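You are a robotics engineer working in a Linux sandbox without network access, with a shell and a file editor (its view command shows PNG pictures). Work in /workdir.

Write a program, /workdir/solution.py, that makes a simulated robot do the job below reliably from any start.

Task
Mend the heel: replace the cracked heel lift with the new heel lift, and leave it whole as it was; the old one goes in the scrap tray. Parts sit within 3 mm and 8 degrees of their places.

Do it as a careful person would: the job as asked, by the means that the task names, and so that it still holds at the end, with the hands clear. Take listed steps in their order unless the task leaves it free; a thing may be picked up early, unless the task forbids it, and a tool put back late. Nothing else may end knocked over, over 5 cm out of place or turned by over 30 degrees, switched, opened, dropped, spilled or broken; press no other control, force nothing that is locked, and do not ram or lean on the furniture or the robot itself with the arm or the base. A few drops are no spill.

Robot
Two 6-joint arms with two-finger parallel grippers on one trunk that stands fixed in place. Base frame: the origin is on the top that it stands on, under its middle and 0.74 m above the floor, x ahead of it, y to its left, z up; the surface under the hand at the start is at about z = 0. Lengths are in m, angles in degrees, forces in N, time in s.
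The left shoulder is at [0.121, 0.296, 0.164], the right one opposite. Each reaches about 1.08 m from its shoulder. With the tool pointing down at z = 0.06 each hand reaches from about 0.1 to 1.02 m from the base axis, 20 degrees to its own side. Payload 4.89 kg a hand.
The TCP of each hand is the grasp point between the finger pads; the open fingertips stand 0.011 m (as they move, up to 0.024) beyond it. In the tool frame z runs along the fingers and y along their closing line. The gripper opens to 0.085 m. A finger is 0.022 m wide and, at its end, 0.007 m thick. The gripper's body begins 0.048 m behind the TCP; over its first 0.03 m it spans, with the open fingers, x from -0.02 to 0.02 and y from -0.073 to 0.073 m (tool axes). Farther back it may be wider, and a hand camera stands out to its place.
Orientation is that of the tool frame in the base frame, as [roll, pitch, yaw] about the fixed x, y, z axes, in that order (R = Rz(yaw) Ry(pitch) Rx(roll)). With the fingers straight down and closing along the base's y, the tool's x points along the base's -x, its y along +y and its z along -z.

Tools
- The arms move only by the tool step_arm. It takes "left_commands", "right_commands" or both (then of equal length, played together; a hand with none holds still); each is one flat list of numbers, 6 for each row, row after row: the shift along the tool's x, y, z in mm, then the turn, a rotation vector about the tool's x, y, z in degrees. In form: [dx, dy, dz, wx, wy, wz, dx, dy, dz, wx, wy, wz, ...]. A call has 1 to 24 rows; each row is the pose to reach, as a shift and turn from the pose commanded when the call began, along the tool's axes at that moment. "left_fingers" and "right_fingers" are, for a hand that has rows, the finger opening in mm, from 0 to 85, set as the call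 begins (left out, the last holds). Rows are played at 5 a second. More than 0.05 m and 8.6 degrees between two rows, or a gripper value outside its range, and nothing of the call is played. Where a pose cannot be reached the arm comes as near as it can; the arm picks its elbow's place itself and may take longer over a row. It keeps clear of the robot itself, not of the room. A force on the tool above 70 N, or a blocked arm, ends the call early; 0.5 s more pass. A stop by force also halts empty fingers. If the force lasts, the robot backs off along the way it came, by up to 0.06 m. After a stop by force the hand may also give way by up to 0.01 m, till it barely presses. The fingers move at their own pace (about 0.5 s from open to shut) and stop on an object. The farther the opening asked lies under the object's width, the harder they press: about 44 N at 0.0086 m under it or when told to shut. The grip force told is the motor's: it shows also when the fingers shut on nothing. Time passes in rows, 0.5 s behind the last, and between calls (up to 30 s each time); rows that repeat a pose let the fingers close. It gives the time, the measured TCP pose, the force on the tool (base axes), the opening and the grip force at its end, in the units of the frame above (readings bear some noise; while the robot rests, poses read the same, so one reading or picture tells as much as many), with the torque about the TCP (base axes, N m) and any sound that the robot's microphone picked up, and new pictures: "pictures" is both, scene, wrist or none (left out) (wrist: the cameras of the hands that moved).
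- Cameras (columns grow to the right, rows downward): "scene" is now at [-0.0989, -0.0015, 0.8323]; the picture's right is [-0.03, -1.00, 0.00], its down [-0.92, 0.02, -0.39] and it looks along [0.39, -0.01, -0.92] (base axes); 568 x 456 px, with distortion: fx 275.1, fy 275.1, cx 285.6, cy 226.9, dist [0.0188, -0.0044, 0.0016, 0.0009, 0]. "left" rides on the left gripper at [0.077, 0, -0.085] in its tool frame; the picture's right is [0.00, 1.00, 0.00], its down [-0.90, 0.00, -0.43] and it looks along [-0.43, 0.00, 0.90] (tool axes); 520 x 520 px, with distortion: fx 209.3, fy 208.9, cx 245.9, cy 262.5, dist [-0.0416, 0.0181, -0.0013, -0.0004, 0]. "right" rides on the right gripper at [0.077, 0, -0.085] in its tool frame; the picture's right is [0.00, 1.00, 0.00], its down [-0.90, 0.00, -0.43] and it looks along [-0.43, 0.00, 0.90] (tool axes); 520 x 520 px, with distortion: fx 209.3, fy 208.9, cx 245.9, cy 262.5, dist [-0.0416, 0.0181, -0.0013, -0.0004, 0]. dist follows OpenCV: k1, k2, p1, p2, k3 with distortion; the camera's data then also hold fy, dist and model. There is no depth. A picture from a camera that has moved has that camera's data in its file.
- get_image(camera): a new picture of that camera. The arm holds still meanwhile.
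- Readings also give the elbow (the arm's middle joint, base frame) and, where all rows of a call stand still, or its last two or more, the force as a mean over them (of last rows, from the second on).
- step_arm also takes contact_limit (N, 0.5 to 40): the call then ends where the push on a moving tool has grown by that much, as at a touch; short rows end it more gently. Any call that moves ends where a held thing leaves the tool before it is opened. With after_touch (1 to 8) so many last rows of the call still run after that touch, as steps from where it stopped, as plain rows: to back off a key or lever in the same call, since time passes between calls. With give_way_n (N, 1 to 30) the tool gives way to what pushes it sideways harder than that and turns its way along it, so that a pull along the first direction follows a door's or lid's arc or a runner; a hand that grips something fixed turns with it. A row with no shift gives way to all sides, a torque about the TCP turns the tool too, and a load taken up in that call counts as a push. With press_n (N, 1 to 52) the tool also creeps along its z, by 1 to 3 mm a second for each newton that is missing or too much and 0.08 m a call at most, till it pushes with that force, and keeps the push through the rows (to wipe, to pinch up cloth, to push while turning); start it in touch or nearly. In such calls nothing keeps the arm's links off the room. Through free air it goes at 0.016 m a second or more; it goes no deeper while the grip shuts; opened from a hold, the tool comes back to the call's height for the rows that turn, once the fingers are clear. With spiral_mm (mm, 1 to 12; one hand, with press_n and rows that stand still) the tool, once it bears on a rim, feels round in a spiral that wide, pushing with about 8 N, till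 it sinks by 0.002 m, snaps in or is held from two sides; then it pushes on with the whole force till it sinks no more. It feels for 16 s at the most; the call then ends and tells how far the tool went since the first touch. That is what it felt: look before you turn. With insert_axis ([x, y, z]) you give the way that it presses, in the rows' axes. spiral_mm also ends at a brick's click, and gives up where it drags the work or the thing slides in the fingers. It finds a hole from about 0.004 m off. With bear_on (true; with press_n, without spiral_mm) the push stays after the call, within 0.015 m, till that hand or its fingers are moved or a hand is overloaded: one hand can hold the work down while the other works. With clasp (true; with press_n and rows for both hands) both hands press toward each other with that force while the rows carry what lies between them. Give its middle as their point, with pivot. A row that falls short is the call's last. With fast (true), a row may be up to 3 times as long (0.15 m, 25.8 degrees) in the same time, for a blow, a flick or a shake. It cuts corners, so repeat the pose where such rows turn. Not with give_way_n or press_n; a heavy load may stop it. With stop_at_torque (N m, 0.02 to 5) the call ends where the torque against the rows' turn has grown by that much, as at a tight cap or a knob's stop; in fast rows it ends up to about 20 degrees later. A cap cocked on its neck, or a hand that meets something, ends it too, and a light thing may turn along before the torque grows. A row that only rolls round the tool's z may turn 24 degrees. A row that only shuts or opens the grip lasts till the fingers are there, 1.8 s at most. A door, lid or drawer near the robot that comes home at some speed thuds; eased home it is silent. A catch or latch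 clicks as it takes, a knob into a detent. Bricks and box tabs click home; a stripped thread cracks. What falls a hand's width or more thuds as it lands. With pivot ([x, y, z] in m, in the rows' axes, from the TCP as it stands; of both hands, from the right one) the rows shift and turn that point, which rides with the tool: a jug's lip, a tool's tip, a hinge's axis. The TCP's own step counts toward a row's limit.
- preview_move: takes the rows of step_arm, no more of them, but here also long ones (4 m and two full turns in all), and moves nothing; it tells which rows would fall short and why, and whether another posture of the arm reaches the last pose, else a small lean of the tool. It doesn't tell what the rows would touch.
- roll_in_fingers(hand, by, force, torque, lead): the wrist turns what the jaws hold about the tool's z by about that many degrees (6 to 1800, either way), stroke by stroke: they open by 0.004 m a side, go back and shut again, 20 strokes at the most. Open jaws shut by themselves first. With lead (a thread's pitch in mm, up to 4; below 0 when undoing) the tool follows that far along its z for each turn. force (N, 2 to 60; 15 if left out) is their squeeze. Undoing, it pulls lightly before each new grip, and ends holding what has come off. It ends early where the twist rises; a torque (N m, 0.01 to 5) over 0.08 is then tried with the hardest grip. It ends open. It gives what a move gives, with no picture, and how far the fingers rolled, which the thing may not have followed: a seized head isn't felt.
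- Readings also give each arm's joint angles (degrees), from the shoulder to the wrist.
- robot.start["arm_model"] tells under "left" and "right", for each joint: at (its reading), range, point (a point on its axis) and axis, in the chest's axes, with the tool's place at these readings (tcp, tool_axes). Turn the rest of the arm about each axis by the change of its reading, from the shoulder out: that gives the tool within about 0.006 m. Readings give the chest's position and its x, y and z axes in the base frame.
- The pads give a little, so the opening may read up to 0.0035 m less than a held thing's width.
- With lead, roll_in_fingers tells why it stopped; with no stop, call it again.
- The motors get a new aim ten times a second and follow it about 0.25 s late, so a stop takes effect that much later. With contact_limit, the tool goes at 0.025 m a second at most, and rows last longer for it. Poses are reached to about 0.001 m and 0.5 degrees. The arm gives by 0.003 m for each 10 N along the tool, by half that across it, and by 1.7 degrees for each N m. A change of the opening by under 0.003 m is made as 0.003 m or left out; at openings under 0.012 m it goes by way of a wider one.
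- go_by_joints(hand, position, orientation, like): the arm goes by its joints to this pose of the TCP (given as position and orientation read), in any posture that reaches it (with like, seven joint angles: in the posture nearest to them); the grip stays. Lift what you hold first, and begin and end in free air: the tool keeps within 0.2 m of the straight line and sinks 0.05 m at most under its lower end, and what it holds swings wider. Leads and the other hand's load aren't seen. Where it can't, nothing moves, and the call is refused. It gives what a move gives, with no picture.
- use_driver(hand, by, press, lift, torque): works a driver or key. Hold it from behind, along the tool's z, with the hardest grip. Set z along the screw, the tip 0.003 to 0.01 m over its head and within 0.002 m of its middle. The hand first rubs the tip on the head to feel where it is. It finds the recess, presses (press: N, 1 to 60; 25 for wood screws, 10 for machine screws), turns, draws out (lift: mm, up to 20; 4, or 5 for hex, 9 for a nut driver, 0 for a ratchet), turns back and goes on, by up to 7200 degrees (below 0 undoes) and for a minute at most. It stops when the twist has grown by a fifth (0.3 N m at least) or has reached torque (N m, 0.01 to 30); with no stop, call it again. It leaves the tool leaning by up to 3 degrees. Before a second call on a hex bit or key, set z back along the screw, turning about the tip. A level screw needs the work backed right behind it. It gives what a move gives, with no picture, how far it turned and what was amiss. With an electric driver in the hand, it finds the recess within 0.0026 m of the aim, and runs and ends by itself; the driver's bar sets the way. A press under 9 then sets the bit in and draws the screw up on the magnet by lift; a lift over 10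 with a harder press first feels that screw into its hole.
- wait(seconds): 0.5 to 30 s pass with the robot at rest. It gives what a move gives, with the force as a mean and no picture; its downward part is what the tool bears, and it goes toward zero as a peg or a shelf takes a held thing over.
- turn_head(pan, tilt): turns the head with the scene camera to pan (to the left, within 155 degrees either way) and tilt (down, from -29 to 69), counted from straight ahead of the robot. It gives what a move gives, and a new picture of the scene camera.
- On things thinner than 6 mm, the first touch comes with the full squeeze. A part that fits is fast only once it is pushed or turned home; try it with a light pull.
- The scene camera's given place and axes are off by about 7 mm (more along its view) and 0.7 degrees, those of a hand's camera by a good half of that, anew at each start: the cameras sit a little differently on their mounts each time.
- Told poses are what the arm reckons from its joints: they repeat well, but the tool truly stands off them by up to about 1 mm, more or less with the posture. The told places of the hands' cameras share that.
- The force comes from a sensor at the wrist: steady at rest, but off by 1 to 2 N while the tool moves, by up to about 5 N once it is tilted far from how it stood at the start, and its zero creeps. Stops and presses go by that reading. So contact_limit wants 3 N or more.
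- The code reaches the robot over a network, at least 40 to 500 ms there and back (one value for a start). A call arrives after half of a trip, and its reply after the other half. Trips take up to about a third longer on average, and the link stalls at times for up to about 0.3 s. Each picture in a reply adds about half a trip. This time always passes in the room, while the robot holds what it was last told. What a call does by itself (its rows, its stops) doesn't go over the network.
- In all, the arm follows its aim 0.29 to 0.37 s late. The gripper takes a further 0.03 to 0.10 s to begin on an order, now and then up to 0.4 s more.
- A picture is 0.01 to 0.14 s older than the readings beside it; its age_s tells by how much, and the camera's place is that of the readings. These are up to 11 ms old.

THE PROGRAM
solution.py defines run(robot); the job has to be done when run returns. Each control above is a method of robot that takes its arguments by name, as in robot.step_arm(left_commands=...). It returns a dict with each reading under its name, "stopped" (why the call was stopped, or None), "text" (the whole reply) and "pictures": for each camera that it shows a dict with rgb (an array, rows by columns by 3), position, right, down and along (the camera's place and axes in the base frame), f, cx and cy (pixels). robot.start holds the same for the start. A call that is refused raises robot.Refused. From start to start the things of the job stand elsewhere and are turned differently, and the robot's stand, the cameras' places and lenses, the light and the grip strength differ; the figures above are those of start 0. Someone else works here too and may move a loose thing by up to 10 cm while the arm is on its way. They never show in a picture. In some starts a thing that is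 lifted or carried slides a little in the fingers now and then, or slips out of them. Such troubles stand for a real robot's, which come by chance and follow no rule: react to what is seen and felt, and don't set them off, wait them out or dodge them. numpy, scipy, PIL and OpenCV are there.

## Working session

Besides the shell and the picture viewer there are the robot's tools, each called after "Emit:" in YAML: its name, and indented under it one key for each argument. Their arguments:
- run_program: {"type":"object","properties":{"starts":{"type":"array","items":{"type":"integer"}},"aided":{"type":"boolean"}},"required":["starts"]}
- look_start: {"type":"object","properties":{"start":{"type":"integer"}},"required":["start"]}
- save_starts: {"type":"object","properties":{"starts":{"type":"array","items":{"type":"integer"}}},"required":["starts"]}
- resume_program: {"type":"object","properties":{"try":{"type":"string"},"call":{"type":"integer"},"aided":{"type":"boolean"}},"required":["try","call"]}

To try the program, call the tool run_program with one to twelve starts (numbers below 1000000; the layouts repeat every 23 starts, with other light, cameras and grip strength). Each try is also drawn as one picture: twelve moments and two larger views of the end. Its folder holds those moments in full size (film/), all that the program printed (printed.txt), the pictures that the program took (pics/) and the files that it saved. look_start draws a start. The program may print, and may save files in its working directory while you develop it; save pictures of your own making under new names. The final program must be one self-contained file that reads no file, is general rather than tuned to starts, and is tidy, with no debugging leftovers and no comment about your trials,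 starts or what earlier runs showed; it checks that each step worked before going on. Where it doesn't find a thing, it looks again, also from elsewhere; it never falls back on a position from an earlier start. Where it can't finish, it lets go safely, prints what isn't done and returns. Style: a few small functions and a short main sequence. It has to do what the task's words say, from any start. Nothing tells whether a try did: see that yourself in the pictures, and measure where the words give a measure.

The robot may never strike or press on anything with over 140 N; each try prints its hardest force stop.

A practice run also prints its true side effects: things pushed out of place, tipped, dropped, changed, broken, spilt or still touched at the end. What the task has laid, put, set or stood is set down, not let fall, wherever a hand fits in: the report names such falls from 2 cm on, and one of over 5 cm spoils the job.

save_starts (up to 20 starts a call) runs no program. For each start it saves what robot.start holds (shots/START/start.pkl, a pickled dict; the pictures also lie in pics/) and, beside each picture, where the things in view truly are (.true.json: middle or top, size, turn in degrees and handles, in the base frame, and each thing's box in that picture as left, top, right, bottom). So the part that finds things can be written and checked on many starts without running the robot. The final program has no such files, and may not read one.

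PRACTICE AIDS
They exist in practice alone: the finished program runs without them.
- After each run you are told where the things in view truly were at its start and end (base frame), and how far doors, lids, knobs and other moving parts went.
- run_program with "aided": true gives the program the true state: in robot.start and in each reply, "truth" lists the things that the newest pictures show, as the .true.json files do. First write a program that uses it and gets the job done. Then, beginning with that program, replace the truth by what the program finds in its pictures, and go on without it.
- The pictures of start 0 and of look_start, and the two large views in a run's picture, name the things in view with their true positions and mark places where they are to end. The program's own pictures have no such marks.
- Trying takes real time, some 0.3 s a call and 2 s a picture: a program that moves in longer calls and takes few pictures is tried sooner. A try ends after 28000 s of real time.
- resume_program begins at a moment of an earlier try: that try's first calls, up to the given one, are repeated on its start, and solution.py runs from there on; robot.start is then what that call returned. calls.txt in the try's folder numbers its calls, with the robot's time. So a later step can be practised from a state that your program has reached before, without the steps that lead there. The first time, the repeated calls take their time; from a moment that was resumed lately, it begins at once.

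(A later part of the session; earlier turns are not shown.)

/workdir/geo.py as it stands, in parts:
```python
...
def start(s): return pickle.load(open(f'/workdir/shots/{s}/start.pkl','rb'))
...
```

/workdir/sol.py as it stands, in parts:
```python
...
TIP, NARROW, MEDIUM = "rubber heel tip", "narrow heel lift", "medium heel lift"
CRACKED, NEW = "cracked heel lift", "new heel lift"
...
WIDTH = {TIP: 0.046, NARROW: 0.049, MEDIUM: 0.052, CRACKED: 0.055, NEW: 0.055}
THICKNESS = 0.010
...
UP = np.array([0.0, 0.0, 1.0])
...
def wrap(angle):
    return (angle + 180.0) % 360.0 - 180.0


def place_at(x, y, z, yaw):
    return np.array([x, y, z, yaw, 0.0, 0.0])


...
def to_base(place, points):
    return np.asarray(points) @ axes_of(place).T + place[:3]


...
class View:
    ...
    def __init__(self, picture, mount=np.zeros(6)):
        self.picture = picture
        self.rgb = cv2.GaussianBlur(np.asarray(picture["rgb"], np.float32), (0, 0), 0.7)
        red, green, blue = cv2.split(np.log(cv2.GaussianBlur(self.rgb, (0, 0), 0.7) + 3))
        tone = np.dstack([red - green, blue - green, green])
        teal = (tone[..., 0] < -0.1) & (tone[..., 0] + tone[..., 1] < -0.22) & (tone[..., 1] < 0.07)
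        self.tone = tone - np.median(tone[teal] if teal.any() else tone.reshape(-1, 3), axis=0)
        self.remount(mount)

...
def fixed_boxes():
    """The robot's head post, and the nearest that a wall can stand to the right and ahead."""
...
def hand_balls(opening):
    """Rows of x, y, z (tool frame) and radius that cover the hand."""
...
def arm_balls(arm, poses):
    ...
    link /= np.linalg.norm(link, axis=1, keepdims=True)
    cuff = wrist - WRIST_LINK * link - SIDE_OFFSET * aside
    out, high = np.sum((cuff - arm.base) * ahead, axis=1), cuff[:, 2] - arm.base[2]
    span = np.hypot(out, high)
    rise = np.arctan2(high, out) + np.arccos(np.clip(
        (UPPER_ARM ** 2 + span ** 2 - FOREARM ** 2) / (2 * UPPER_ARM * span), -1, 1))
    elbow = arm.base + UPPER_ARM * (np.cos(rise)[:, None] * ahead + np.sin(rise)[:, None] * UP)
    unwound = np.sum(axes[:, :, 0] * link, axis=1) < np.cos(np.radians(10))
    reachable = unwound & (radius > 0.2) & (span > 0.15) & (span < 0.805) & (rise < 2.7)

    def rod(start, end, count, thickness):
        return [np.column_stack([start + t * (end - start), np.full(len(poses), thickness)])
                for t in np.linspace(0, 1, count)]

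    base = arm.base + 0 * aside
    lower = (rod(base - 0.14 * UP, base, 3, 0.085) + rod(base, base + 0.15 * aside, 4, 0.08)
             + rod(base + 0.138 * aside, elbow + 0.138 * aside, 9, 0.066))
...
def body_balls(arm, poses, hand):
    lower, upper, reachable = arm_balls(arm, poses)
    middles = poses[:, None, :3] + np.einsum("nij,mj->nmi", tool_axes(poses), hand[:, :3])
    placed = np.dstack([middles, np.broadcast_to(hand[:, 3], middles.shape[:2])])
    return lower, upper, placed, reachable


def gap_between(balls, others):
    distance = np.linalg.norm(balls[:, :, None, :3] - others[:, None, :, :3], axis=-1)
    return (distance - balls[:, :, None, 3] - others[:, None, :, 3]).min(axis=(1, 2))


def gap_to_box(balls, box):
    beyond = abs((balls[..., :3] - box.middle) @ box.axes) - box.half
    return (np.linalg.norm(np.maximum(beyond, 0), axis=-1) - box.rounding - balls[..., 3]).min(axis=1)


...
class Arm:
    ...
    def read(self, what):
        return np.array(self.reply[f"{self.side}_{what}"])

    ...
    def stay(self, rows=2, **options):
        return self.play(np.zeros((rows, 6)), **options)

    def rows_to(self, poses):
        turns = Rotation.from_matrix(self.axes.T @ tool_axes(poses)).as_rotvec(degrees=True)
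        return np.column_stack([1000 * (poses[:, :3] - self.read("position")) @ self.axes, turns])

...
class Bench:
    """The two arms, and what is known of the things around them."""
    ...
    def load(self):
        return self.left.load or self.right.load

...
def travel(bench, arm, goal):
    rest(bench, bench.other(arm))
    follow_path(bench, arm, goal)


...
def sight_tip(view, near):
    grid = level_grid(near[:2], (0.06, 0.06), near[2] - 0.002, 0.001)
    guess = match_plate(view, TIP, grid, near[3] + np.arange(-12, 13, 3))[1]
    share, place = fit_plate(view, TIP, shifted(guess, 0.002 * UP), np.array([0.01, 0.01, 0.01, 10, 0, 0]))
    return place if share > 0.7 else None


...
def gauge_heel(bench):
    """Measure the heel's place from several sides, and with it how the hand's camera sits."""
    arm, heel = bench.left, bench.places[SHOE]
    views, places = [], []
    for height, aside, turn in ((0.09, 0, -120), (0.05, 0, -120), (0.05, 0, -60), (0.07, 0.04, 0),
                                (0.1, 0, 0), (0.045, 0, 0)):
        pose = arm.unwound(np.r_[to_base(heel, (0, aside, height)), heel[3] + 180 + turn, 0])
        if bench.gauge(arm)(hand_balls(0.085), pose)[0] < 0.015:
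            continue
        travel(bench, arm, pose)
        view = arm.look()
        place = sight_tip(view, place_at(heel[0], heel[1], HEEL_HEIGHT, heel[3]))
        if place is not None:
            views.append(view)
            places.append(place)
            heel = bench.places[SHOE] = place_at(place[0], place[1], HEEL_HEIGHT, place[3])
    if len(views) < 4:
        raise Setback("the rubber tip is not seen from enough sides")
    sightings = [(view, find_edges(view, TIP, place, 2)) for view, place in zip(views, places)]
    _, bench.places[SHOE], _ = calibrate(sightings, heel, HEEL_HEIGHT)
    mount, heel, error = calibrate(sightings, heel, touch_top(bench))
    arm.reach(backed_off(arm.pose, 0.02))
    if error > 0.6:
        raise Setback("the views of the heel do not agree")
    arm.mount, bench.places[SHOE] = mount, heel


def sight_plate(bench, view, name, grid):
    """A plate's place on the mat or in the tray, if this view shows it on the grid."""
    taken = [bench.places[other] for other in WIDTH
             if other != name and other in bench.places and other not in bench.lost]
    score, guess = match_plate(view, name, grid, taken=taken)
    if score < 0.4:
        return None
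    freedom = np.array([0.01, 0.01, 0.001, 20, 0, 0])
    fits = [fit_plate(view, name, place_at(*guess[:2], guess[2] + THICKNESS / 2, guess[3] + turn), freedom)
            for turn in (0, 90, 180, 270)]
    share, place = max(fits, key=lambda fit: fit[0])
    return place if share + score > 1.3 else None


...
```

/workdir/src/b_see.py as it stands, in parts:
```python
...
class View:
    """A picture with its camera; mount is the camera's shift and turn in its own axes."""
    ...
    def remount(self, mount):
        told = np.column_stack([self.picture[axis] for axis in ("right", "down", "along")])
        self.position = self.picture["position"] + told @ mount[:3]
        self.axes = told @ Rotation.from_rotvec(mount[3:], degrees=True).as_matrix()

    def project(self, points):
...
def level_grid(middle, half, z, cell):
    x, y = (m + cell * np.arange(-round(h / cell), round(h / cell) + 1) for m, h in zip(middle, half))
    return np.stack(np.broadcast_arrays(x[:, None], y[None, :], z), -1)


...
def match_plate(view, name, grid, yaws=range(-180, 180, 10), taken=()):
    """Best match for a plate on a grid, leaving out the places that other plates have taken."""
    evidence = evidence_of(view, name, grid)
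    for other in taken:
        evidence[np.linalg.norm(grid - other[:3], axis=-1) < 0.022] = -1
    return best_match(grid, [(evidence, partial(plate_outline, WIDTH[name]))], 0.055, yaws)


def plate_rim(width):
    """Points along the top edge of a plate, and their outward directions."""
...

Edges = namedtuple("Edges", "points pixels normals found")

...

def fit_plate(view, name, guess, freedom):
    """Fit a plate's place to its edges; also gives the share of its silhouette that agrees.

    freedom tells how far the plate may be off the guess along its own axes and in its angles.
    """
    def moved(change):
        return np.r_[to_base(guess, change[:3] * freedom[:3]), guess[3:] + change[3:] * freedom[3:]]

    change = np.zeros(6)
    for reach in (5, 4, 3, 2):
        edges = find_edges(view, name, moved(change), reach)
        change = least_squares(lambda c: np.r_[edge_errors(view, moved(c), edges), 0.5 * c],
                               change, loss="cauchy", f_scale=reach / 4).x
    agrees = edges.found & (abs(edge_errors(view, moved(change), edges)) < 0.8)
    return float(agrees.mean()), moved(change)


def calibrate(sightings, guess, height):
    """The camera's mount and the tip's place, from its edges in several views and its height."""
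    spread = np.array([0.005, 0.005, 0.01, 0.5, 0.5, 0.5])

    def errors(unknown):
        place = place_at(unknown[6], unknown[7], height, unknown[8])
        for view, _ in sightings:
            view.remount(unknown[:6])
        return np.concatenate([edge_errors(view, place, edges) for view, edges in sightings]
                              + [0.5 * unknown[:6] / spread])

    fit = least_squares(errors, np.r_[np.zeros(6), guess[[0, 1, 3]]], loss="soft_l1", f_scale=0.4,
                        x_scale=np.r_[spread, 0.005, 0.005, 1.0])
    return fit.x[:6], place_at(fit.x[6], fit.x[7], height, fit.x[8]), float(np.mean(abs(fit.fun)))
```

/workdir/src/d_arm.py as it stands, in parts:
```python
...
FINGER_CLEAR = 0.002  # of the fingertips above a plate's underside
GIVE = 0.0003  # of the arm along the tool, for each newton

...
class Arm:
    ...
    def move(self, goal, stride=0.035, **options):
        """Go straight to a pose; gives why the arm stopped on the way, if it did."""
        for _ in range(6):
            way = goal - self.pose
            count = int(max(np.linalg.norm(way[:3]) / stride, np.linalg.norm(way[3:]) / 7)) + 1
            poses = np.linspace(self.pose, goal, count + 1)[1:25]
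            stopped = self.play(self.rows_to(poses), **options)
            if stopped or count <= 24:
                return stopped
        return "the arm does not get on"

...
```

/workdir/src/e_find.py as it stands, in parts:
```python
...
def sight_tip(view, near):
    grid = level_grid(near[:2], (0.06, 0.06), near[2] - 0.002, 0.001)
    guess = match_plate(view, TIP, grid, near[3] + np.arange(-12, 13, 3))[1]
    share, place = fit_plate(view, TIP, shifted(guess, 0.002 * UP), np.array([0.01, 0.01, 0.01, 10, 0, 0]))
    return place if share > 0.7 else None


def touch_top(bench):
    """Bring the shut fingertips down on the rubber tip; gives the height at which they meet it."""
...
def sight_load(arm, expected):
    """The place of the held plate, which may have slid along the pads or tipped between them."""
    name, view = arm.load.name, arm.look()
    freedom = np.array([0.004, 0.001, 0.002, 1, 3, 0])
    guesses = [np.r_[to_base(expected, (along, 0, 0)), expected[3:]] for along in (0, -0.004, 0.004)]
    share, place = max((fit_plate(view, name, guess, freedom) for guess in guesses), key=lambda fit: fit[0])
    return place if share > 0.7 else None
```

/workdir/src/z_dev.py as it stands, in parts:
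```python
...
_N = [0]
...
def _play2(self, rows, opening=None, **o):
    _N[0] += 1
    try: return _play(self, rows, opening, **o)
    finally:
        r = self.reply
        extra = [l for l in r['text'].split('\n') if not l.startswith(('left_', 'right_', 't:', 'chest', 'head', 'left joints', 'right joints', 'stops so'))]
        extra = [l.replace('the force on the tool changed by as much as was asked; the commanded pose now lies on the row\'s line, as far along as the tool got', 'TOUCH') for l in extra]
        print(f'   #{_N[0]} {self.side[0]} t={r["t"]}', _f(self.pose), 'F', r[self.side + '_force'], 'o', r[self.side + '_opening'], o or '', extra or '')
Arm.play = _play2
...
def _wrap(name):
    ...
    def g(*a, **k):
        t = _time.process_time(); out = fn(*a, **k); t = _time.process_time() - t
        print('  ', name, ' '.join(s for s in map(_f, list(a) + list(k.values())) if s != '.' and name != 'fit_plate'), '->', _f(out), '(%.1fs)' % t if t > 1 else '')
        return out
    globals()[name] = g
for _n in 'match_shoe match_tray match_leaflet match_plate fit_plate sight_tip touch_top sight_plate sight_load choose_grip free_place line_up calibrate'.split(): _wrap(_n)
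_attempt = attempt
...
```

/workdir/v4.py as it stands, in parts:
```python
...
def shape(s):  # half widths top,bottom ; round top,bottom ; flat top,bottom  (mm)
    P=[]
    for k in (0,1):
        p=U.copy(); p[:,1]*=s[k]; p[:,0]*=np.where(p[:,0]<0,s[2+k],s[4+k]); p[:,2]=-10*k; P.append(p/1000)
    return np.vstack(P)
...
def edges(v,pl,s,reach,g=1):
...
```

```bash
cd /workdir; grep -h "out of reach\|robot's body" runs/*/printed.txt | cut -c1-700; grep -n "" runs/008_start17/printed.txt | sed -n 170,200p | grep -v "fit_plate" | cut -c1-250; cat build.sh; python3 - <<'E'
import pickle
s=pickle.load(open('/workdir/shots/17/start.pkl','rb'))
print([k for k in s]); print(s['text'])
E
```

```text
   #37 l t=62.0 [122.5 177.4 25.7 90.8 -0.1] F [-0.3, -0.3, 0.2] o 0.0456 {'contact_limit': 4} ["left hand out of reach, approached as far as the arm can: row 10 (row 10: the arm would meet the robot's body; short by 0.004 m and 0.0 degrees)"]
   #44 l t=81.1 [-14.9 178.3 23.8 -209.6 0.1] F [0.0, -0.5, -0.3] o 0.0456 {'contact_limit': 4} ["left hand out of reach, approached as far as the arm can: row 11 (row 11: the arm would meet the robot's body; short by 0.003 m and 0.0 degrees)"]
   #64 l t=127.8 [302.0 496.7 23.0 90.6 -0.1] F [0.9, -0.2, 2.1] o 0.0487 {'contact_limit': 4} ["left hand out of reach, approached as far as the arm can: row 12 (row 12: the arm would meet the robot's body; short by 0.004 m and 0.0 degrees)"]
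170:   #102 l t=210.5 [502.2 583.8 68.7 90.7 15.0] F [0.8, -0.9, -0.7] o 0.0695  
171:   #103 l t=211.9 [502.2 576.8 62.1 90.7 0.1] F [0.6, 0.2, -0.4] o 0.0695  
172:   #104 LOOK 12 {'new': (227, -112, 5, 31.0, 0), 'med': (383, 601, 5, -90.0, 0), 'nar': (262, 621, 5, -89.0, 0), 'rub': (122, -180, 5, -30.0, 0), 'cra': (503, 581, 5, -89.0, 0)}
173:   match_plate cracked heel lift ([122.0 -180.0 10.0 -389.1 0.0 0.0], [262.0 620.0 10.0 -88.9 0.0 0.0], [382.0 600.0 10.0 -89.4 0.0 0.0]) -> (0.9324, [503.5 581.5 5.0 -90.0 0.0 0.0]) 
178:   sight_plate cracked heel lift -> [503.8 580.2 10.4 -88.6 0.0 0.0] 
179:   #105 l t=213.3 [503.5 577.8 47.0 91.2 0.0] F [0.3, -0.8, 0.4] o 0.0695  
180:   #106 l t=215.1 [504.0 576.8 21.8 91.2 0.0] F [0.2, -0.5, 0.1] o 0.0695 {'contact_limit': 8} 
181:   #107 l t=216.8 [504.0 576.8 21.9 91.2 0.0] F [0.7, -0.7, 0.2] o 0.0548  
182:   #108 l t=218.6 [503.6 576.5 66.5 91.2 0.0] F [-0.1, -1.0, -0.1] o 0.0548  
183:   #109 l t=221.0 [458.8 650.7 239.5 103.0 0.0] F [0.2, -0.5, -0.6] o 0.0548  
184:   #110 l t=223.8 [331.1 349.1 340.0 103.5 0.0] F [0.3, -0.1, -0.4] o 0.0548  
185:   #111 l t=228.0 [458.2 -159.5 74.8 114.7 -0.1] F [0.6, 0.1, -0.4] o 0.0548  
186:   #112 LOOK 13 {'new': (227, -112, 5, 31.0, 0), 'med': (383, 601, 5, -90.0, 0), 'nar': (262, 621, 5, -89.0, 0), 'rub': (122, -180, 5, -30.0, 0), 'cra': (457, -156, 58, -65.0, 0), 'scr': (454, -152, 13, -112.0, 0)}
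187:   match_tray  -> (0.5398, [446.0 -160.0 17.5 -20.0 0.0 0.0]) 
188:   #113 l t=229.9 [446.4 -162.6 75.1 92.7 0.0] F [0.2, -0.6, -1.1] o 0.0548  
189:   #114 LOOK 14 {'new': (227, -112, 5, 31.0, 0), 'med': (383, 601, 5, -90.0, 0), 'nar': (262, 621, 5, -89.0, 0), 'rub': (122, -180, 5, -30.0, 0), 'cra': (447, -159, 59, -87.0, 0), 'scr': (454, -152, 13, -112.0, 0)}
190:   match_tray  -> (0.5806, [446.0 -160.0 17.5 -20.0 0.0 0.0]) 
191:   #115 l t=232.6 [446.8 -162.7 36.6 92.3 0.0] F [0.6, -0.8, 0.1] o 0.0548 {'contact_limit': 5} 
192:   #116 l t=235.5 [446.1 -163.5 25.9 92.3 0.0] F [0.1, -0.5, 0.5] o 0.0548 {'contact_limit': 4} ['stopped in row 11 (left hand): TOUCH']
193:   #117 l t=237.1 [446.1 -163.6 25.9 92.3 0.0] F [0.0, -0.6, -0.1] o 0.0655  
194:   #118 l t=238.7 [446.0 -163.1 71.0 92.3 0.0] F [0.5, 0.0, -0.8] o 0.0655  
195:STEP fit the new heel lift
196:   #119 l t=241.1 [229.0 -197.2 239.8 92.3 0.0] F [0.3, -0.8, -0.4] o 0.0655  
197:   #120 LOOK 15 {'new': (227, -112, 5, 31.0, 0), 'med': (383, 601, 5, -90.0, 0), 'nar': (262, 621, 5, -89.0, 0), 'rub': (122, -180, 5, -30.0, 0), 'cra': (446, -159, 9, -88.0, 0), 'scr': (454, -152, 13, -112.0, 0)}
198:   match_plate new heel lift ([122.0 -180.0 10.0 -389.1 0.0 0.0], [262.0 620.0 10.0 -88.9 0.0 0.0], [382.0 600.0 10.0 -89.4 0.0 0.0], [446.0 -160.0 13.0 272.5 0.0 0.0]) -> (0.8851, [227.0 -110.0 5.0 30.0 0.0 0.0]) 
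#!/bin/bash
cd /workdir; cat src/[a-f]_*.py > sol.py
if [ "$1" = final ]; then cp sol.py solution.py; else cat sol.py src/z_dev.py $1 > solution.py; fi
python3 -c "import solution" && wc -l sol.py
['stopped', 'text', 't', 'left_position', 'left_orientation', 'left_force', 'left_torque', 'left_opening', 'left_grasp_force', 'left_joint angles', 'left_elbow', 'right_position', 'right_orientation', 'right_force', 'right_torque', 'right_opening', 'right_grasp_force', 'right_joint angles', 'right_elbow', 'chest position', 'chest axes', 'head pan, tilt', 'pictures', 'arm_model']
t: 0.0
left_position: [0.4785, 0.4446, 0.4057]
left_orientation: [-180.0, 0.0, 180.0]
left_force: [0.0, 0.0, 0.0]
left_torque: [0.0, 0.0, 0.0]
left_opening: 0.0853
left_grasp_force: 0.1
left_joint angles: [-22.0, -12.1, 0.0, 92.1, 80.0, 90.0, -22.0]
left_elbow: [-0.0198, 0.38, 0.5801]
right_position: [0.3882, -0.0001, 0.3817]
right_orientation: [-180.0, 0.0, -179.9]
right_force: [0.0, 0.0, 0.0]
right_torque: [0.0, 0.0, 0.0]
right_opening: 0.0853
right_grasp_force: 0.1
right_joint angles: [37.4, 3.4, 0.0, 81.4, 84.8, 90.0, 37.3]
right_elbow: [0.0759, -0.3991, 0.5881]
chest position: [-0.0, -0.0002, 0.1639]
chest axes: [[1.0, 0.0, 0.0], [0.0, 1.0, 0.0], [0.0, 0.0, 1.0]]
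head pan, tilt: [2.9, 62.9]
```

```bash
cd /workdir; cat > x1.py <<'E'

def run(robot):
    b=Bench(robot); a=b.left
    travel(b,a,np.array([.33,.45,.34,90,0]))
    a.stay(4,opening=0.046)
    first=True
    for x,y in [(.302,.497),(.122,.177),(.16,.177),(.2,.177),(.25,.177),(.3,.177),(.4,.177),(.5,.177),(.6,.177),(.262,.617),(.382,.597),(.5,.57),(.3,.4),(.35,.4),(.4,.4),(.3,.55),(.2,.6),(.25,0),(.25,-.2),(.3,.8)]:
        rows=a.rows_to(np.array([[x,y,.25,90,0],[x,y,.05,90,0],[x,y,.0,90,0]]))
        r=robot.preview_move(left_commands=rows.ravel().tolist())
        if first: print({k:v for k,v in r.items() if k!='pictures'}); first=False
        print(x,y,r['text'])
E
./build.sh x1.py
```

```text
1043 sol.py
```

Emit:
run_program:
  starts: [17]
  aided: true

```text
start 17: the program ran to its end; ended at 11 s after 23 calls; force stops 0; side effects: none; picture: runs/009_start17/film.png
truly, at the start (base frame, m): new heel lift middle [0.227, -0.112, 0.005], turned 31.0 degrees; medium heel lift middle [0.28, 0.21, 0.15], turned -90.0 degrees; narrow heel lift middle [0.28, 0.21, 0.16], turned -90.0 degrees; rubber heel tip middle [0.28, 0.21, 0.17], turned -90.0 degrees; cracked heel lift middle [0.28, 0.21, 0.14], turned -90.0 degrees; heel scrap top [0.454, -0.152, 0.004], turned -112.0 degrees; leaflet middle [0.491, 0.233, 0.133], turned -77.0 degrees; scrap tray middle [0.454, -0.152, 0.013], turned -112.0 degrees
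truly, at the end (base frame, m): new heel lift middle [0.227, -0.112, 0.005], turned 31.0 degrees; medium heel lift middle [0.28, 0.21, 0.15], turned -90.0 degrees; narrow heel lift middle [0.28, 0.21, 0.16], turned -90.0 degrees; rubber heel tip middle [0.28, 0.21, 0.17], turned -90.0 degrees; cracked heel lift middle [0.28, 0.21, 0.14], turned -90.0 degrees; heel scrap top [0.454, -0.152, 0.004], turned -112.0 degrees; leaflet middle [0.491, 0.233, 0.133], turned -77.0 degrees
], 'size': [0.052, 0.052, 0.01], 'yaw': -90.0, 'tilt': 0, 'foot_top_z': [0.145, 0.155]}, {'name': 'narrow heel lift', 'centre': [0.28, 0.21, 0.16], 'size': [0.049, 0.049, 0.01], 'yaw': -90.0, 'tilt': 0, 'foot_top_z': [0.155, 0.165]}, {'name': 'rubber heel tip', 'centre': [0.28, 0.21, 0.17], 'size': [0.046, 0.046, 0.01], 'yaw': -90.0, 'tilt': 0, 'foot_top_z': [0.165, 0.175]}, {'name': 'cracked heel lift', 'centre': [0.28, 0.21, 0.14], 'size': [0.055, 0.055, 0.01], 'yaw': -90.0, 'tilt': 0, 'foot_top_z': [0.135, 0.145]}, {'name': 'heel scrap', 'top': [0.454, -0.152, 0.004], 'size': [0.124, 0.104], 'yaw': -112.0}, {'name': 'leaflet', 'centre': [0.491, 0.233, 0.133], 'size': [0.42, 0.193, 0.265], 'yaw': -77.0, 'tilt': 0, 'foot_top_z': [0.0, 0.265]}]}
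0.302 0.497 left hand would fall short: row 3 (row 3: the arm would meet the robot's body; short by 0.021 m and 0.0 degrees; no clear posture reaches the last pose from here; it does with the tool turned by [-15.0, 0.0, 0.0] degrees about the base axes)
0.122 0.177 left hand would fall short: row 3 (row 3: the arm would meet the robot's body; short by 0.026 m and 0.0 degrees; no clear posture reaches the last pose from here; it does with the tool turned by [-11.0, -11.0, 0.0] degrees about the base axes)
0.16 0.177 left hand would fall short: row 3 (row 3: the arm would meet the robot's body; short by 0.006 m and 0.0 degrees; no clear posture reaches the last pose from here; it does with the tool turned by [-11.0, -11.0, 0.0] degrees about the base axes)
0.2 0.177 every row is in reach
0.25 0.177 every row is in reach
0.3 0.177 every row is in reach
0.4 0.177 every row is in reach
0.5 0.177 every row is in reach
0.6 0.177 every row is in reach
0.262 0.617 every row is in reach
0.382 0.597 every row is in reach
0.5 0.57 every row is in reach
0.3 0.4 left hand would fall short: row 3 (row 3: the arm would meet the robot's body; short by 0.038 m and 0.0 degrees; no clear posture reaches the last pose from here; it does with the tool turned by [-11.0, 11.0, 0.0] degrees about the base axes)
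0.35 0.4 every row is in reach
0.4 0.4 every row is in reach
0.3 0.55 every row is in reach
0.2 0.6 left hand would fall short: row 2, 3 (row 2: the arm would meet the robot's body; short by 0.015 m and 0.0 degrees; no clear posture reaches the last pose from here; it does with the tool turned by [-15.0, 0.0, 0.0] degrees about the base axes)
0.25 0 every row is in reach
0.25 -0.2 every row is in reach
0.3 0.8 every row is in reach
```

```bash
cd /workdir; head -c 1500 runs/009_start17/printed.txt; cat > t1.py <<'E'
import pickle, numpy as np
from sol import *
class R: start=pickle.load(open('shots/17/start.pkl','rb'))
b=Bench(R); a=b.left; print(a.base)
np.set_printoptions(suppress=True,precision=3,linewidth=200)
for p in [(.302,.497,.021),(.122,.177,.026),(.16,.177,.006),(.3,.4,.038),(.2,.6,.065),(.35,.4,0),(.3,.55,0),(.262,.617,0),(.2,.177,0),(-.015,.178,.023,-209)]:
    pose=np.array([list(p)+([90,0] if len(p)==3 else [0])])
    lo,up,pl,ok=body_balls(a,pose,hand_balls(.046))
    cuff=up[0,13,:3]
    print(p,ok,'hand-lower',gap_between(pl,lo),'wrist-lower',gap_between(up[:,14:],lo),'wrist-base',gap_between(up[:,14:],lo[:,:7]),'span',np.linalg.norm(cuff-a.base).round(3),'hand-fore',gap_between(pl,up[:,:14]),'fixed',[gap_to_box(np.concatenate([up,pl],1),x).round(3) for x in fixed_boxes()[:4]],'elbow',up[0,4,:3])
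E
python3 t1.py
```

```text
   #1 r t=3.5 [104.4 -125.8 710.0 40.0 0.0] F [-0.1, 1.0, -0.6] o 0.0853  
   #2 l t=6.9 [329.8 449.4 339.8 90.2 -0.2] F [0.1, 0.3, -0.3] o 0.0853  
   #3 l t=8.7 [329.9 449.4 339.8 90.1 -0.2] F [0.4, 0.4, -0.6] o 0.0464  
{'stopped': None, 'text': "left hand would fall short: row 3 (row 3: the arm would meet the robot's body; short by 0.021 m and 0.0 degrees; no clear posture reaches the last pose from here; it does with the tool turned by [-15.0, 0.0, 0.0] degrees about the base axes)", 'left hand would fall short': "row 3 (row 3: the arm would meet the robot's body; short by 0.021 m and 0.0 degrees; no clear posture reaches the last pose from here; it does with the tool turned by [-15.0, 0.0, 0.0] degrees about the base axes)", 'truth': [{'name': 'new heel lift', 'centre': [0.227, -0.112, 0.005], 'size': [0.055, 0.055, 0.01], 'yaw': 31.0, 'tilt': 0, 'foot_top_z': [0.0, 0.01]}, {'name': 'medium heel lift', 'centre': [0.28, 0.21, 0.15], 'size': [0.052, 0.052, 0.01], 'yaw': -90.0, 'tilt': 0, 'foot_top_z': [0.145, 0.155]}, {'name': 'narrow heel lift', 'centre': [0.28, 0.21, 0.16], 'size': [0.049, 0.049, 0.01], 'yaw': -90.0, 'tilt': 0, 'foot_top_z': [0.155, 0.165]}, {'name': 'rubber heel tip', 'centre': [0.28, 0.21, 0.17], 'size': [0.046, 0.046, 0.01], 'yaw': -90.0, 'tilt': 0, 'foot_top_z': [0.165, 0.175]}, {'name': 'cracked heel lift', 'centre': [0.28, 0.21, 0.14], 'size': [0.055, 0.055, 0.01], 'yaw': -90.0, 'tilt': 0, 'foot_top_z': [0.135, 0.145]}, {'name': 'heel scrap', 'top[0.06   0.4198 0.1639]
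(0.302, 0.497, 0.021) [ True] hand-lower [0.059] wrist-lower [0.006] wrist-base [0.009] span 0.152 hand-fore [0.09] fixed [array([0.409]), array([0.372]), array([0.173]), array([0.229])] elbow [-0.024  0.321  0.569]
(0.122, 0.177, 0.026) [ True] hand-lower [0.08] wrist-lower [0.007] wrist-base [0.01] span 0.153 hand-fore [0.09] fixed [array([0.096]), array([0.051]), array([0.092]), array([0.317])] elbow [-0.047  0.52   0.563]
(0.16, 0.177, 0.006) [ True] hand-lower [0.102] wrist-lower [0.004] wrist-base [0.006] span 0.151 hand-fore [0.09] fixed [array([0.114]), array([0.079]), array([0.122]), array([0.255])] elbow [-0.005  0.468  0.581]
(0.3, 0.4, 0.038) [ True] hand-lower [0.062] wrist-lower [0.008] wrist-base [0.012] span 0.153 hand-fore [0.09] fixed [array([0.357]), array([0.313]), array([0.095]), array([0.184])] elbow [-0.105  0.328  0.544]
(0.2, 0.6, 0.065) [ True] hand-lower [-0.002] wrist-lower [0.023] wrist-base [0.028] span 0.166 hand-fore [0.09] fixed [array([0.387]), array([0.328]), array([0.11]), array([0.238])] elbow [0.052 0.166 0.505]
(0.35, 0.4, 0) [ True] hand-lower [0.128] wrist-lower [0.027] wrist-base [0.029] span 0.176 hand-fore [0.09] fixed [array([0.366]), array([0.326]), array([0.218]), array([0.249])] elbow [0.036 0.409 0.588]
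(0.3, 0.55, 0) [ True] hand-lower [0.078] wrist-lower [0.011] wrist-base [0.012] span 0.158 hand-fore [0.09] fixed [array([0.439]), array([0.408]), array([0.273]), array([0.296])] elbow [0.033 0.377 0.586]
(0.262, 0.617, 0) [ True] hand-lower [0.077] wrist-lower [0.02] wrist-base [0.021] span 0.168 hand-fore [0.09] fixed [array([0.48]), array([0.455]), array([0.3]), array([0.313])] elbow [0.049 0.384 0.587]
(0.2, 0.177, 0) [ True] hand-lower [0.12] wrist-lower [0.018] wrist-base [0.019] span 0.166 hand-fore [0.09] fixed [array([0.145]), array([0.113]), array([0.157]), array([0.228])] elbow [0.026 0.441 0.587]
(-0.015, 0.178, 0.023, -209) [ True] hand-lower [0.084] wrist-lower [0.007] wrist-base [0.01] span 0.153 hand-fore [0.09] fixed [array([0.069]), array([0.073]), array([0.073]), array([0.402])] elbow [0.026 0.551 0.567]
```

```bash
cd /workdir; python3 - <<'E'
import re
s=open('src/b_see.py').read()
a=s.index('Edges = namedtuple'); b=s.index('def calibrate')
s=s[:a]+'''def plate_edges(name, opening=1.0):
    """The upper and lower edge of a plate, whose wall flares; between the fingers it may be squeezed."""
    squeeze = (1, min((opening + 0.0002) / WIDTH[name], 1), 1)
    upper, outward = plate_rim(WIDTH[name] - 0.0007)
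    lower = plate_rim(WIDTH[name] + 0.0021)[0] - THICKNESS * UP
    return np.array([upper, lower]) * squeeze, outward


Sighting = namedtuple("Sighting", "points pixels normals found")


def find_edges(view, edges, place, reach):
    """The sharpest change of colour within reach pixels of each visible point of a plate's edges."""
    points, outward = edges
    pixels = view.project(to_base(place, points))
    along = view.project(to_base(place, points + 1e-4 * np.cross(UP, outward))) - pixels
    normals = along[..., ::-1] * (-1, 1) / (np.linalg.norm(along, axis=-1, keepdims=True) + 1e-12)
    wall = np.sum((pixels[1] - pixels[0]) * normals[0], axis=-1)
    distinct = np.array([(wall < 1) | (wall > 3), wall > 3])
    points, pixels, normals = points[distinct], pixels[distinct], normals[distinct]
    steps = np.arange(-reach - 2, reach + 2.01, 0.125)
    lines = (pixels[:, None] + steps[:, None] * normals[:, None]).astype(np.float32)
    profiles = cv2.remap(view.rgb, lines, None, cv2.INTER_CUBIC, borderMode=cv2.BORDER_REPLICATE)
    slope = ndimage.gaussian_filter1d(profiles, 4, axis=1, order=1)[:, 16:-16]
    sharpness = np.linalg.norm(slope - 0.6 * slope.mean(axis=2, keepdims=True), axis=2)
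    peak = sharpness.argmax(axis=1)
    found = (peak > 0) & (peak < sharpness.shape[1] - 1) & (sharpness.max(axis=1) > 0.1)
    return Sighting(points, pixels + steps[16 + peak, None] * normals, normals, found)


def edge_errors(view, place, sighting):
    offsets = view.project(to_base(place, sighting.points)) - sighting.pixels
    return np.sum(offsets * sighting.normals, axis=1) * sighting.found


def softened(errors, scale):
    """Errors reshaped so that stray ones count for little in a least-squares fit."""
    return np.sign(errors) * scale * np.sqrt(np.log1p((errors / scale) ** 2))


def fit_plate(view, edges, guess, freedom):
    """Fit a plate's place to its edges; also gives the share of them that agrees.

    freedom tells how far the plate may be off the guess along its own axes and in its angles.
    """
    def moved(change):
        return np.r_[to_base(guess, change[:3] * freedom[:3]), guess[3:] + change[3:] * freedom[3:]]

    change = np.zeros(6)
    for reach in (4, 3, 2, 1.5):
        sighting = find_edges(view, edges, moved(change), reach)
        change = least_squares(lambda c: np.r_[softened(edge_errors(view, moved(c), sighting), reach / 3), c],
                               change, xtol=1e-3, ftol=1e-4).x
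    agrees = sighting.found & (abs(edge_errors(view, moved(change), sighting)) < 0.8)
    return float(agrees.mean()), moved(change)


'''+s[b:]
a=s.index('    def errors(unknown)')
s=s[:a]+'''    def errors(unknown):
        place = place_at(unknown[6], unknown[7], height, unknown[8])
        for view, _ in sightings:
            view.remount(unknown[:6])
        return np.concatenate([softened(edge_errors(view, place, sighting), scale) for view, sighting in sightings]
                              + [0.5 * unknown[:6] / spread])

    unknown = np.r_[np.zeros(6), guess[[0, 1, 3]]]
    for scale in (10, 0.6):
        unknown = least_squares(errors, unknown, x_scale=np.r_[spread, 0.005, 0.005, 1.0]).x
    return unknown[:6], place_at(unknown[6], unknown[7], height, unknown[8]), float(np.mean(abs(errors(unknown))))


'''
open('src/b_see.py','w').write(s)
s=open('src/e_find.py').read()
s=s.replace('fit_plate(view, TIP, ','fit_plate(view, plate_edges(TIP), ').replace('find_edges(view, TIP, place, 2)','find_edges(view, plate_edges(TIP), place, 1.5)')
s=s.replace('fit_plate(view, name, place_at','fit_plate(view, plate_edges(name), place_at').replace('fit_plate(view, name, guess, freedom)','fit_plate(view, plate_edges(name, arm.read("opening")), guess, freedom)')
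open('src/e_find.py','w').write(s)
s=open('src/c_room.py').read().replace('span > 0.15)','span > 0.158)')
open('src/c_room.py','w').write(s)
E
./build.sh; cat > v5.py <<'E'
import pickle, numpy as np, cv2, sys, time
from sol import *
np.set_printoptions(suppress=True,precision=2,linewidth=200)
L=pickle.load(open('runs/008_start17/log.pkl','rb'))
def mm(p): return np.r_[p[:3]*1000,p[3:]]
vs=[View(L[i]['pic']) for i in range(5,11)]
ps=[sight_tip(v,place_at(.282,.208,.175,-90)) for v in vs]
for p in ps: print(mm(p))
S=[(v,find_edges(v,plate_edges(TIP),p,1.5)) for v,p in zip(vs,ps)]
M,heel,e=calibrate(S,ps[-1],.1749); print(mm(M),mm(heel),e,[len(s.found) for _,s in S])
for v in vs: print(mm(fit_plate(v,plate_edges(TIP),heel,np.array([.01,.01,0,10,0,0]))[1]))
op={NEW:.0548,MEDIUM:.0517,NARROW:.0487,TIP:.0441,CRACKED:.0548}
for i,l in enumerate(L):
    if not l['load']: continue
    n=l['load']; t=l['truth'][n]; v=View(l['pic'],M); pose=l['pose']
    g=np.array([*t['centre'],t['yaw'],-pose[4],0]); g=np.r_[to_base(g,(0,0,.005)),g[3:]]
    for fr in ([0.01, 0.002, 0.003, 2, 5, 0],[0.01, 0.002, 0.0, 2, 0, 0]):
        t0=time.time()
        r=[fit_plate(v,plate_edges(n,op[n]),np.r_[to_base(g,(a,0,0)),g[3:]],np.array(fr)) for a in (0,-.002,.002,-.004,.004)]
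        s,p=max(r,key=lambda x:x[0])
        print(i,n[:3],np.array([x[0] for x in r]),mm(p-g),'%.2f'%(time.time()-t0),end=' | ')
    print()
for i,n in ((15,NEW),(15,TIP),(15,CRACKED),(17,NEW),(18,NEW),(21,MEDIUM),(24,NARROW),(25,NARROW),(31,TIP),(12,CRACKED),(16,NEW),(11,NEW),(11,TIP)):
    t=L[i]['truth'][n]; v=View(L[i]['pic'],M); g=place_at(*t['centre'][:2],t['centre'][2]+.005,t['yaw'])
    sc,gu=match_plate(v,n,level_grid(g[:2],(.15,.15),g[2]-.005,.0015))
    r=[fit_plate(v,plate_edges(n),place_at(*gu[:2],g[2],gu[3]+k),np.array([.01,.01,.001,20,0,0])) for k in (0,90,180,270)]
    print(i,n[:3],'%.2f'%sc,mm(gu-g)[:4],np.array([x[0] for x in r]),mm(max(r,key=lambda x:x[0])[1]-g)[:4])
E
python3 v5.py
```

```text
1058 sol.py
[285.44 205.16 172.89 -89.89   0.     0.  ]
[285.48 205.9  174.12 -89.96   0.     0.  ]
[286.47 212.49 173.96 -90.12   0.     0.  ]
[280.02 216.96 172.87 -90.2    0.     0.  ]
[281.91 216.49 172.86 -90.21   0.     0.  ]
[281.16 216.18 174.44 -90.36   0.     0.  ]
[-1.49 -6.23 -3.16 -0.26  0.81 -0.17] [280.27 209.85 174.9  -89.81   0.     0.  ] 0.2587128561754356 [90, 92, 101, 95, 87, 87]
[280.11 209.76 174.9  -89.51   0.     0.  ]
[280.25 209.89 174.9  -89.65   0.     0.  ]
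[280.33 209.92 174.9  -89.68   0.     0.  ]
[279.18 209.82 174.9  -89.94   0.     0.  ]
[280.59 209.75 174.9  -89.85   0.     0.  ]
[280.34 209.83 174.9  -90.04   0.     0.  ]
13 cra [0.85 0.86 0.92 0.84 0.62] [ 0.6   0.77  1.25  0.05 -0.26  0.  ] 0.12 | 13 cra [0.66 0.66 0.66 0.64 0.49] [0.06 1.68 0.   0.02 0.   0.  ] 0.13 | 
14 cra [0.83 0.84 0.84 0.62 0.66] [0.08 0.63 0.4  0.18 1.34 0.  ] 0.12 | 14 cra [0.7  0.74 0.69 0.72 0.47] [0.04 0.93 0.   0.24 0.   0.  ] 0.12 | 
19 new [0.93 0.92 0.93 0.92 0.7 ] [1.25 0.   0.92 0.66 0.99 0.  ] 0.11 | 19 new [0.56 0.61 0.62 0.6  0.47] [ 1.27  0.63 -0.    0.66  0.    0.  ] 0.11 | 
20 new [0.95 0.95 0.95 0.95 0.71] [ 0.25 -0.42  1.06  0.68  1.09  0.  ] 0.12 | 20 new [0.53 0.54 0.53 0.54 0.53] [ 0.34  0.29 -0.01  0.67  0.    0.  ] 0.12 | 
22 med [0.95 0.95 0.95 0.76 0.95] [ 1.12 -0.35  0.14  0.36  1.22  0.  ] 0.12 | 22 med [0.78 0.78 0.77 0.41 0.77] [ 1.11 -0.13  0.    0.15  0.    0.  ] 0.10 | 
23 med [0.93 0.93 0.93 0.93 0.68] [0.47 0.39 0.14 0.6  1.23 0.  ] 0.11 | 23 med [0.79 0.79 0.79 0.79 0.54] [ 0.46  0.62 -0.02  0.51  0.    0.  ] 0.11 | 
26 nar [0.97 0.94 0.97 0.78 0.7 ] [ 0.82 -0.89  1.32  0.84  0.82  0.  ] 0.10 | 26 nar [0.67 0.67 0.67 0.51 0.67] [ 1.03 -0.2   0.    0.89  0.    0.  ] 0.12 | 
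27 nar [0.93 0.97 0.95 0.59 0.97] [ 0.84 -0.91  1.    0.04  0.75  0.  ] 0.10 | 27 nar [0.74 0.74 0.74 0.71 0.74] [ 0.86 -0.18 -0.02  0.15  0.    0.  ] 0.11 | 
28 nar [0.98 0.97 0.98 0.79 0.95] [ 0.81 -0.98  0.81  0.3   0.73  0.  ] 0.09 | 28 nar [0.84 0.85 0.85 0.52 0.84] [ 0.84 -0.5  -0.    0.3   0.    0.  ] 0.09 | 
29 nar [0.97 0.94 0.94 0.63 0.71] [ 0.93 -0.77  0.97  0.87  0.73  0.  ] 0.10 | 29 nar [0.75 0.75 0.75 0.76 0.75] [ 0.93 -0.08 -0.01  0.89  0.    0.  ] 0.11 | 
30 nar [0.97 0.95 0.95 0.79 0.94] [ 0.55 -1.31  0.71  0.36  0.78  0.  ] 0.09 | 30 nar [0.89 0.89 0.87 0.49 0.87] [ 0.59 -0.97  0.05  0.24  0.    0.  ] 0.09 | 
32 rub [0.97 0.98 0.98 0.68 0.63] [ 0.31  1.78 -1.31  0.06  1.8   0.  ] 0.10 | 32 rub [0.8  0.79 0.82 0.84 0.54] [ 0.34  0.79  0.   -0.    0.    0.  ] 0.10 | 
33 rub [0.95 0.95 0.95 0.97 0.75] [ 0.4   1.2  -0.93  0.3   2.2   0.  ] 0.10 | 33 rub [0.89 0.89 0.9  0.9  0.53] [ 0.4   0.76 -0.11  0.47  0.    0.  ] 0.11 | 
15 new 0.88 [ 0.   1.5 -5.  -1. ] [0.86 0.7  0.57 0.71] [-0.31  1.34 -0.03 -0.26]
15 rub 0.99 [-1.5  0.  -5.   0. ] [1.   0.74 0.49 0.75] [-1.87  0.51 -0.44  0.31]
15 cra 0.98 [ 4.5  1.5 -5.  -2. ] [1.   0.65 0.43 0.67] [ 3.57  0.73 -0.42  0.44]
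17 new 0.88 [ 0.  -1.5 -5.  -2. ] [1.   0.75 0.34 0.6 ] [ 0.56 -1.29 -0.01  0.61]
18 new 0.86 [ 0.  0. -5. -2.] [0.94 0.6  0.3  0.62] [1.07 0.91 1.1  0.42]
21 med 0.92 [ 0.  0. -5.  0.] [1.   0.67 0.35 0.67] [ 0.36 -0.75  0.51  0.59]
24 nar 0.91 [ 1.5  1.5 -5.  -1. ] [1.   0.7  0.34 0.7 ] [ 0.91 -0.08  0.3   0.12]
25 nar 0.92 [ 1.5  1.5 -5.  -1. ] [1.   0.67 0.36 0.69] [ 0.99 -1.13  0.39 -0.03]
31 rub 0.96 [ 0.  0. -5.  0.] [0.98 0.63 0.4  0.66] [ 0.48  0.77 -0.22  1.29]
12 cra 0.92 [ 1.5  0.  -5.  -1. ] [1.   0.68 0.41 0.67] [ 0.82 -0.82  0.58 -0.15]
16 new 0.33 [-102.    3.   -5.  -62.] [0.55 0.46 0.3  0.45] [-106.03    1.71   -0.3   -61.57]
11 new 0.95 [-1.5 -1.5 -5.  -1. ] [0.97 0.75 0.43 0.72] [-1.9  -1.37 -0.73  0.33]
11 rub 0.99 [-1.5 -1.5 -5.   0. ] [0.68 0.53 0.34 0.49] [-2.51 -1.36 -0.91  0.6 ]
```

```bash
cd /workdir; cp sol.py sol_keep.py; for g in 1.6 2.2; do sed "s|self.remount(mount)\$|self.remount(mount); self.rgb = cv2.GaussianBlur(255*(np.asarray(picture['rgb'], np.float32)/255)**$g, (0, 0), 0.7)|; s|sharpness.max(axis=1) > 0.1|sharpness.max(axis=1) > 0.01|" sol_keep.py > sol.py; echo gamma $g; python3 v5.py | sed -n '7p;14,26p' | cut -c1-80; done; cp sol_keep.py sol.py
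```

```text
gamma 1.6
[-1.63 -6.13 -2.74 -0.21  0.86 -0.21] [280.28 209.86 174.9  -89.78   0.     0.  
13 cra [0.85 0.84 0.67 0.85 0.66] [ 0.63  0.67  1.04  0.23 -0.3   0.  ] 0.14 | 1
14 cra [0.76 0.79 0.77 0.53 0.66] [ 0.05  0.78 -0.09  0.16  1.33  0.  ] 0.13 | 1
19 new [0.95 0.95 0.95 0.95 0.77] [1.27 0.36 0.33 0.61 1.15 0.  ] 0.13 | 19 new 
20 new [0.98 0.98 0.98 0.98 0.76] [ 0.25 -0.08  0.45  0.66  1.25  0.  ] 0.12 | 2
22 med [0.91 0.91 0.9  0.86 0.7 ] [ 1.14 -0.08 -0.41  0.09  1.71  0.  ] 0.12 | 2
23 med [0.91 0.91 0.91 0.91 0.68] [ 0.51  0.7  -0.47  0.47  1.79  0.  ] 0.12 | 2
26 nar [0.95 0.95 0.94 0.83 0.77] [ 0.82 -0.47  0.59  0.86  0.96  0.  ] 0.13 | 2
27 nar [0.93 0.97 0.97 0.66 0.94] [ 0.85 -0.41  0.38  0.08  0.94  0.  ] 0.14 | 2
28 nar [0.97 0.97 0.97 0.82 0.97] [ 0.82 -0.55  0.08  0.32  0.82  0.  ] 0.11 | 2
29 nar [0.97 0.97 0.97 0.94 0.7 ] [ 0.94 -0.28  0.35  0.86  0.85  0.  ] 0.11 | 2
30 nar [0.94 0.94 0.94 0.84 0.95] [ 0.57 -0.88 -0.12  0.36  0.91  0.  ] 0.11 | 3
32 rub [0.97 0.97 0.97 0.71 0.67] [ 0.32  1.84 -1.52  0.03  1.75  0.  ] 0.11 | 3
33 rub [0.97 0.95 0.95 0.72 0.76] [ 0.41  1.21 -1.14  0.25  2.22  0.  ] 0.12 | 3
gamma 2.2
[-1.59 -6.04 -2.31 -0.17  0.85 -0.23] [280.3  209.86 174.9  -89.78   0.     0.  
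13 cra [0.8  0.79 0.67 0.78 0.63] [ 0.63  0.69  0.78  0.23 -0.36  0.  ] 0.13 | 1
14 cra [0.7  0.75 0.72 0.44 0.6 ] [ 0.04  1.01 -0.61  0.11  1.7   0.  ] 0.14 | 1
19 new [0.97 0.98 0.98 0.97 0.75] [ 1.24  0.68 -0.25  0.56  1.29  0.  ] 0.12 | 1
20 new [0.98 0.98 0.98 0.97 0.74] [ 0.26  0.29 -0.21  0.59  1.36  0.  ] 0.13 | 2
22 med [0.89 0.89 0.89 0.86 0.76] [ 1.13  0.23 -0.94  0.07  1.95  0.  ] 0.12 | 2
23 med [0.91 0.91 0.91 0.91 0.66] [ 0.5   0.96 -0.98  0.43  2.11  0.  ] 0.13 | 2
26 nar [0.92 0.94 0.94 0.82 0.75] [ 0.8  -0.06 -0.14  0.88  1.01  0.  ] 0.12 | 2
27 nar [0.94 0.93 0.94 0.66 0.67] [ 0.84  0.07 -0.21  0.08  1.13  0.  ] 0.12 | 2
28 nar [0.95 0.95 0.94 0.82 0.97] [ 0.81 -0.16 -0.6   0.34  0.92  0.  ] 0.12 | 2
29 nar [0.94 0.94 0.94 0.94 0.66] [ 0.92  0.16 -0.23  0.86  1.02  0.  ] 0.11 | 2
30 nar [0.93 0.93 0.94 0.85 0.93] [ 0.56 -0.51 -0.85  0.33  1.01  0.  ] 0.13 | 3
32 rub [0.97 0.97 0.97 0.7  0.67] [ 0.3   1.86 -1.67  0.03  1.64  0.  ] 0.10 | 3
33 rub [0.95 0.93 0.94 0.71 0.75] [ 0.39  1.23 -1.34  0.23  2.15  0.  ] 0.11 | 3
```

```bash
cd /workdir; python3 - <<'E'
s=open('src/e_find.py').read()
s=s.replace('freedom = np.array([0.004, 0.001, 0.002, 1, 3, 0])','freedom = np.array([0.01, 0.002, 0.003, 2, 5, 0])')
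s=s.replace('for along in (0, -0.004, 0.004)]','for along in np.linspace(-0.009, 0.009, 7)]')
s=s.replace('    return place if share > 0.7 else None\n\n\n# ','XX')
s=s.rstrip('\n')
assert s.endswith('return place if share > 0.7 else None')
s=s[:s.rindex('    return place if')]+'''    if abs(place[4] + arm.pose[4]) < 4:
        place[4] = 0
    return place if share > 0.75 else None


'''
open('src/e_find.py','w').write(s)
s=open('src/d_arm.py').read()
s=s.replace('GIVE = 0.0003','GIVE = 0.00042')
s=s.replace('''            if stopped or count <= 24:
''','''            if stopped and "left the tool" in stopped and not self.load:
                continue
            if stopped or count <= 24:
''')
open('src/d_arm.py','w').write(s)
s=open('src/z_dev.py').read()
s=s.replace('''        print(f'   #{_N[0]} {self.side[0]} t=''','''        if self.load:
            for t in r.get('truth') or []:
                if t['name'] == self.load.name: extra.insert(0, 'IN %s y%.0f t%s' % (np.round(1000 * (np.array(t['centre']) - self.pose[:3]) @ self.axes, 0), wrap(t['yaw'] + 180 - self.pose[3]), t['tilt']))
        print(f'   #{_N[0]} {self.side[0]} t=''')
s=s.replace("match_shoe match_tray match_leaflet match_plate fit_plate sight_tip","match_leaflet sight_tray sight_tip")
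s=s.replace("print('  ', name, ' '.join(s for s in map(_f, list(a) + list(k.values())) if s != '.' and name != 'fit_plate')","print('  ', name, ' '.join(s for s in map(_f, list(a) + list(k.values())) if s != '.' and name != 'calibrate')")
open('src/z_dev.py','w').write(s)
E
./build.sh
```

```text
1062 sol.py
```

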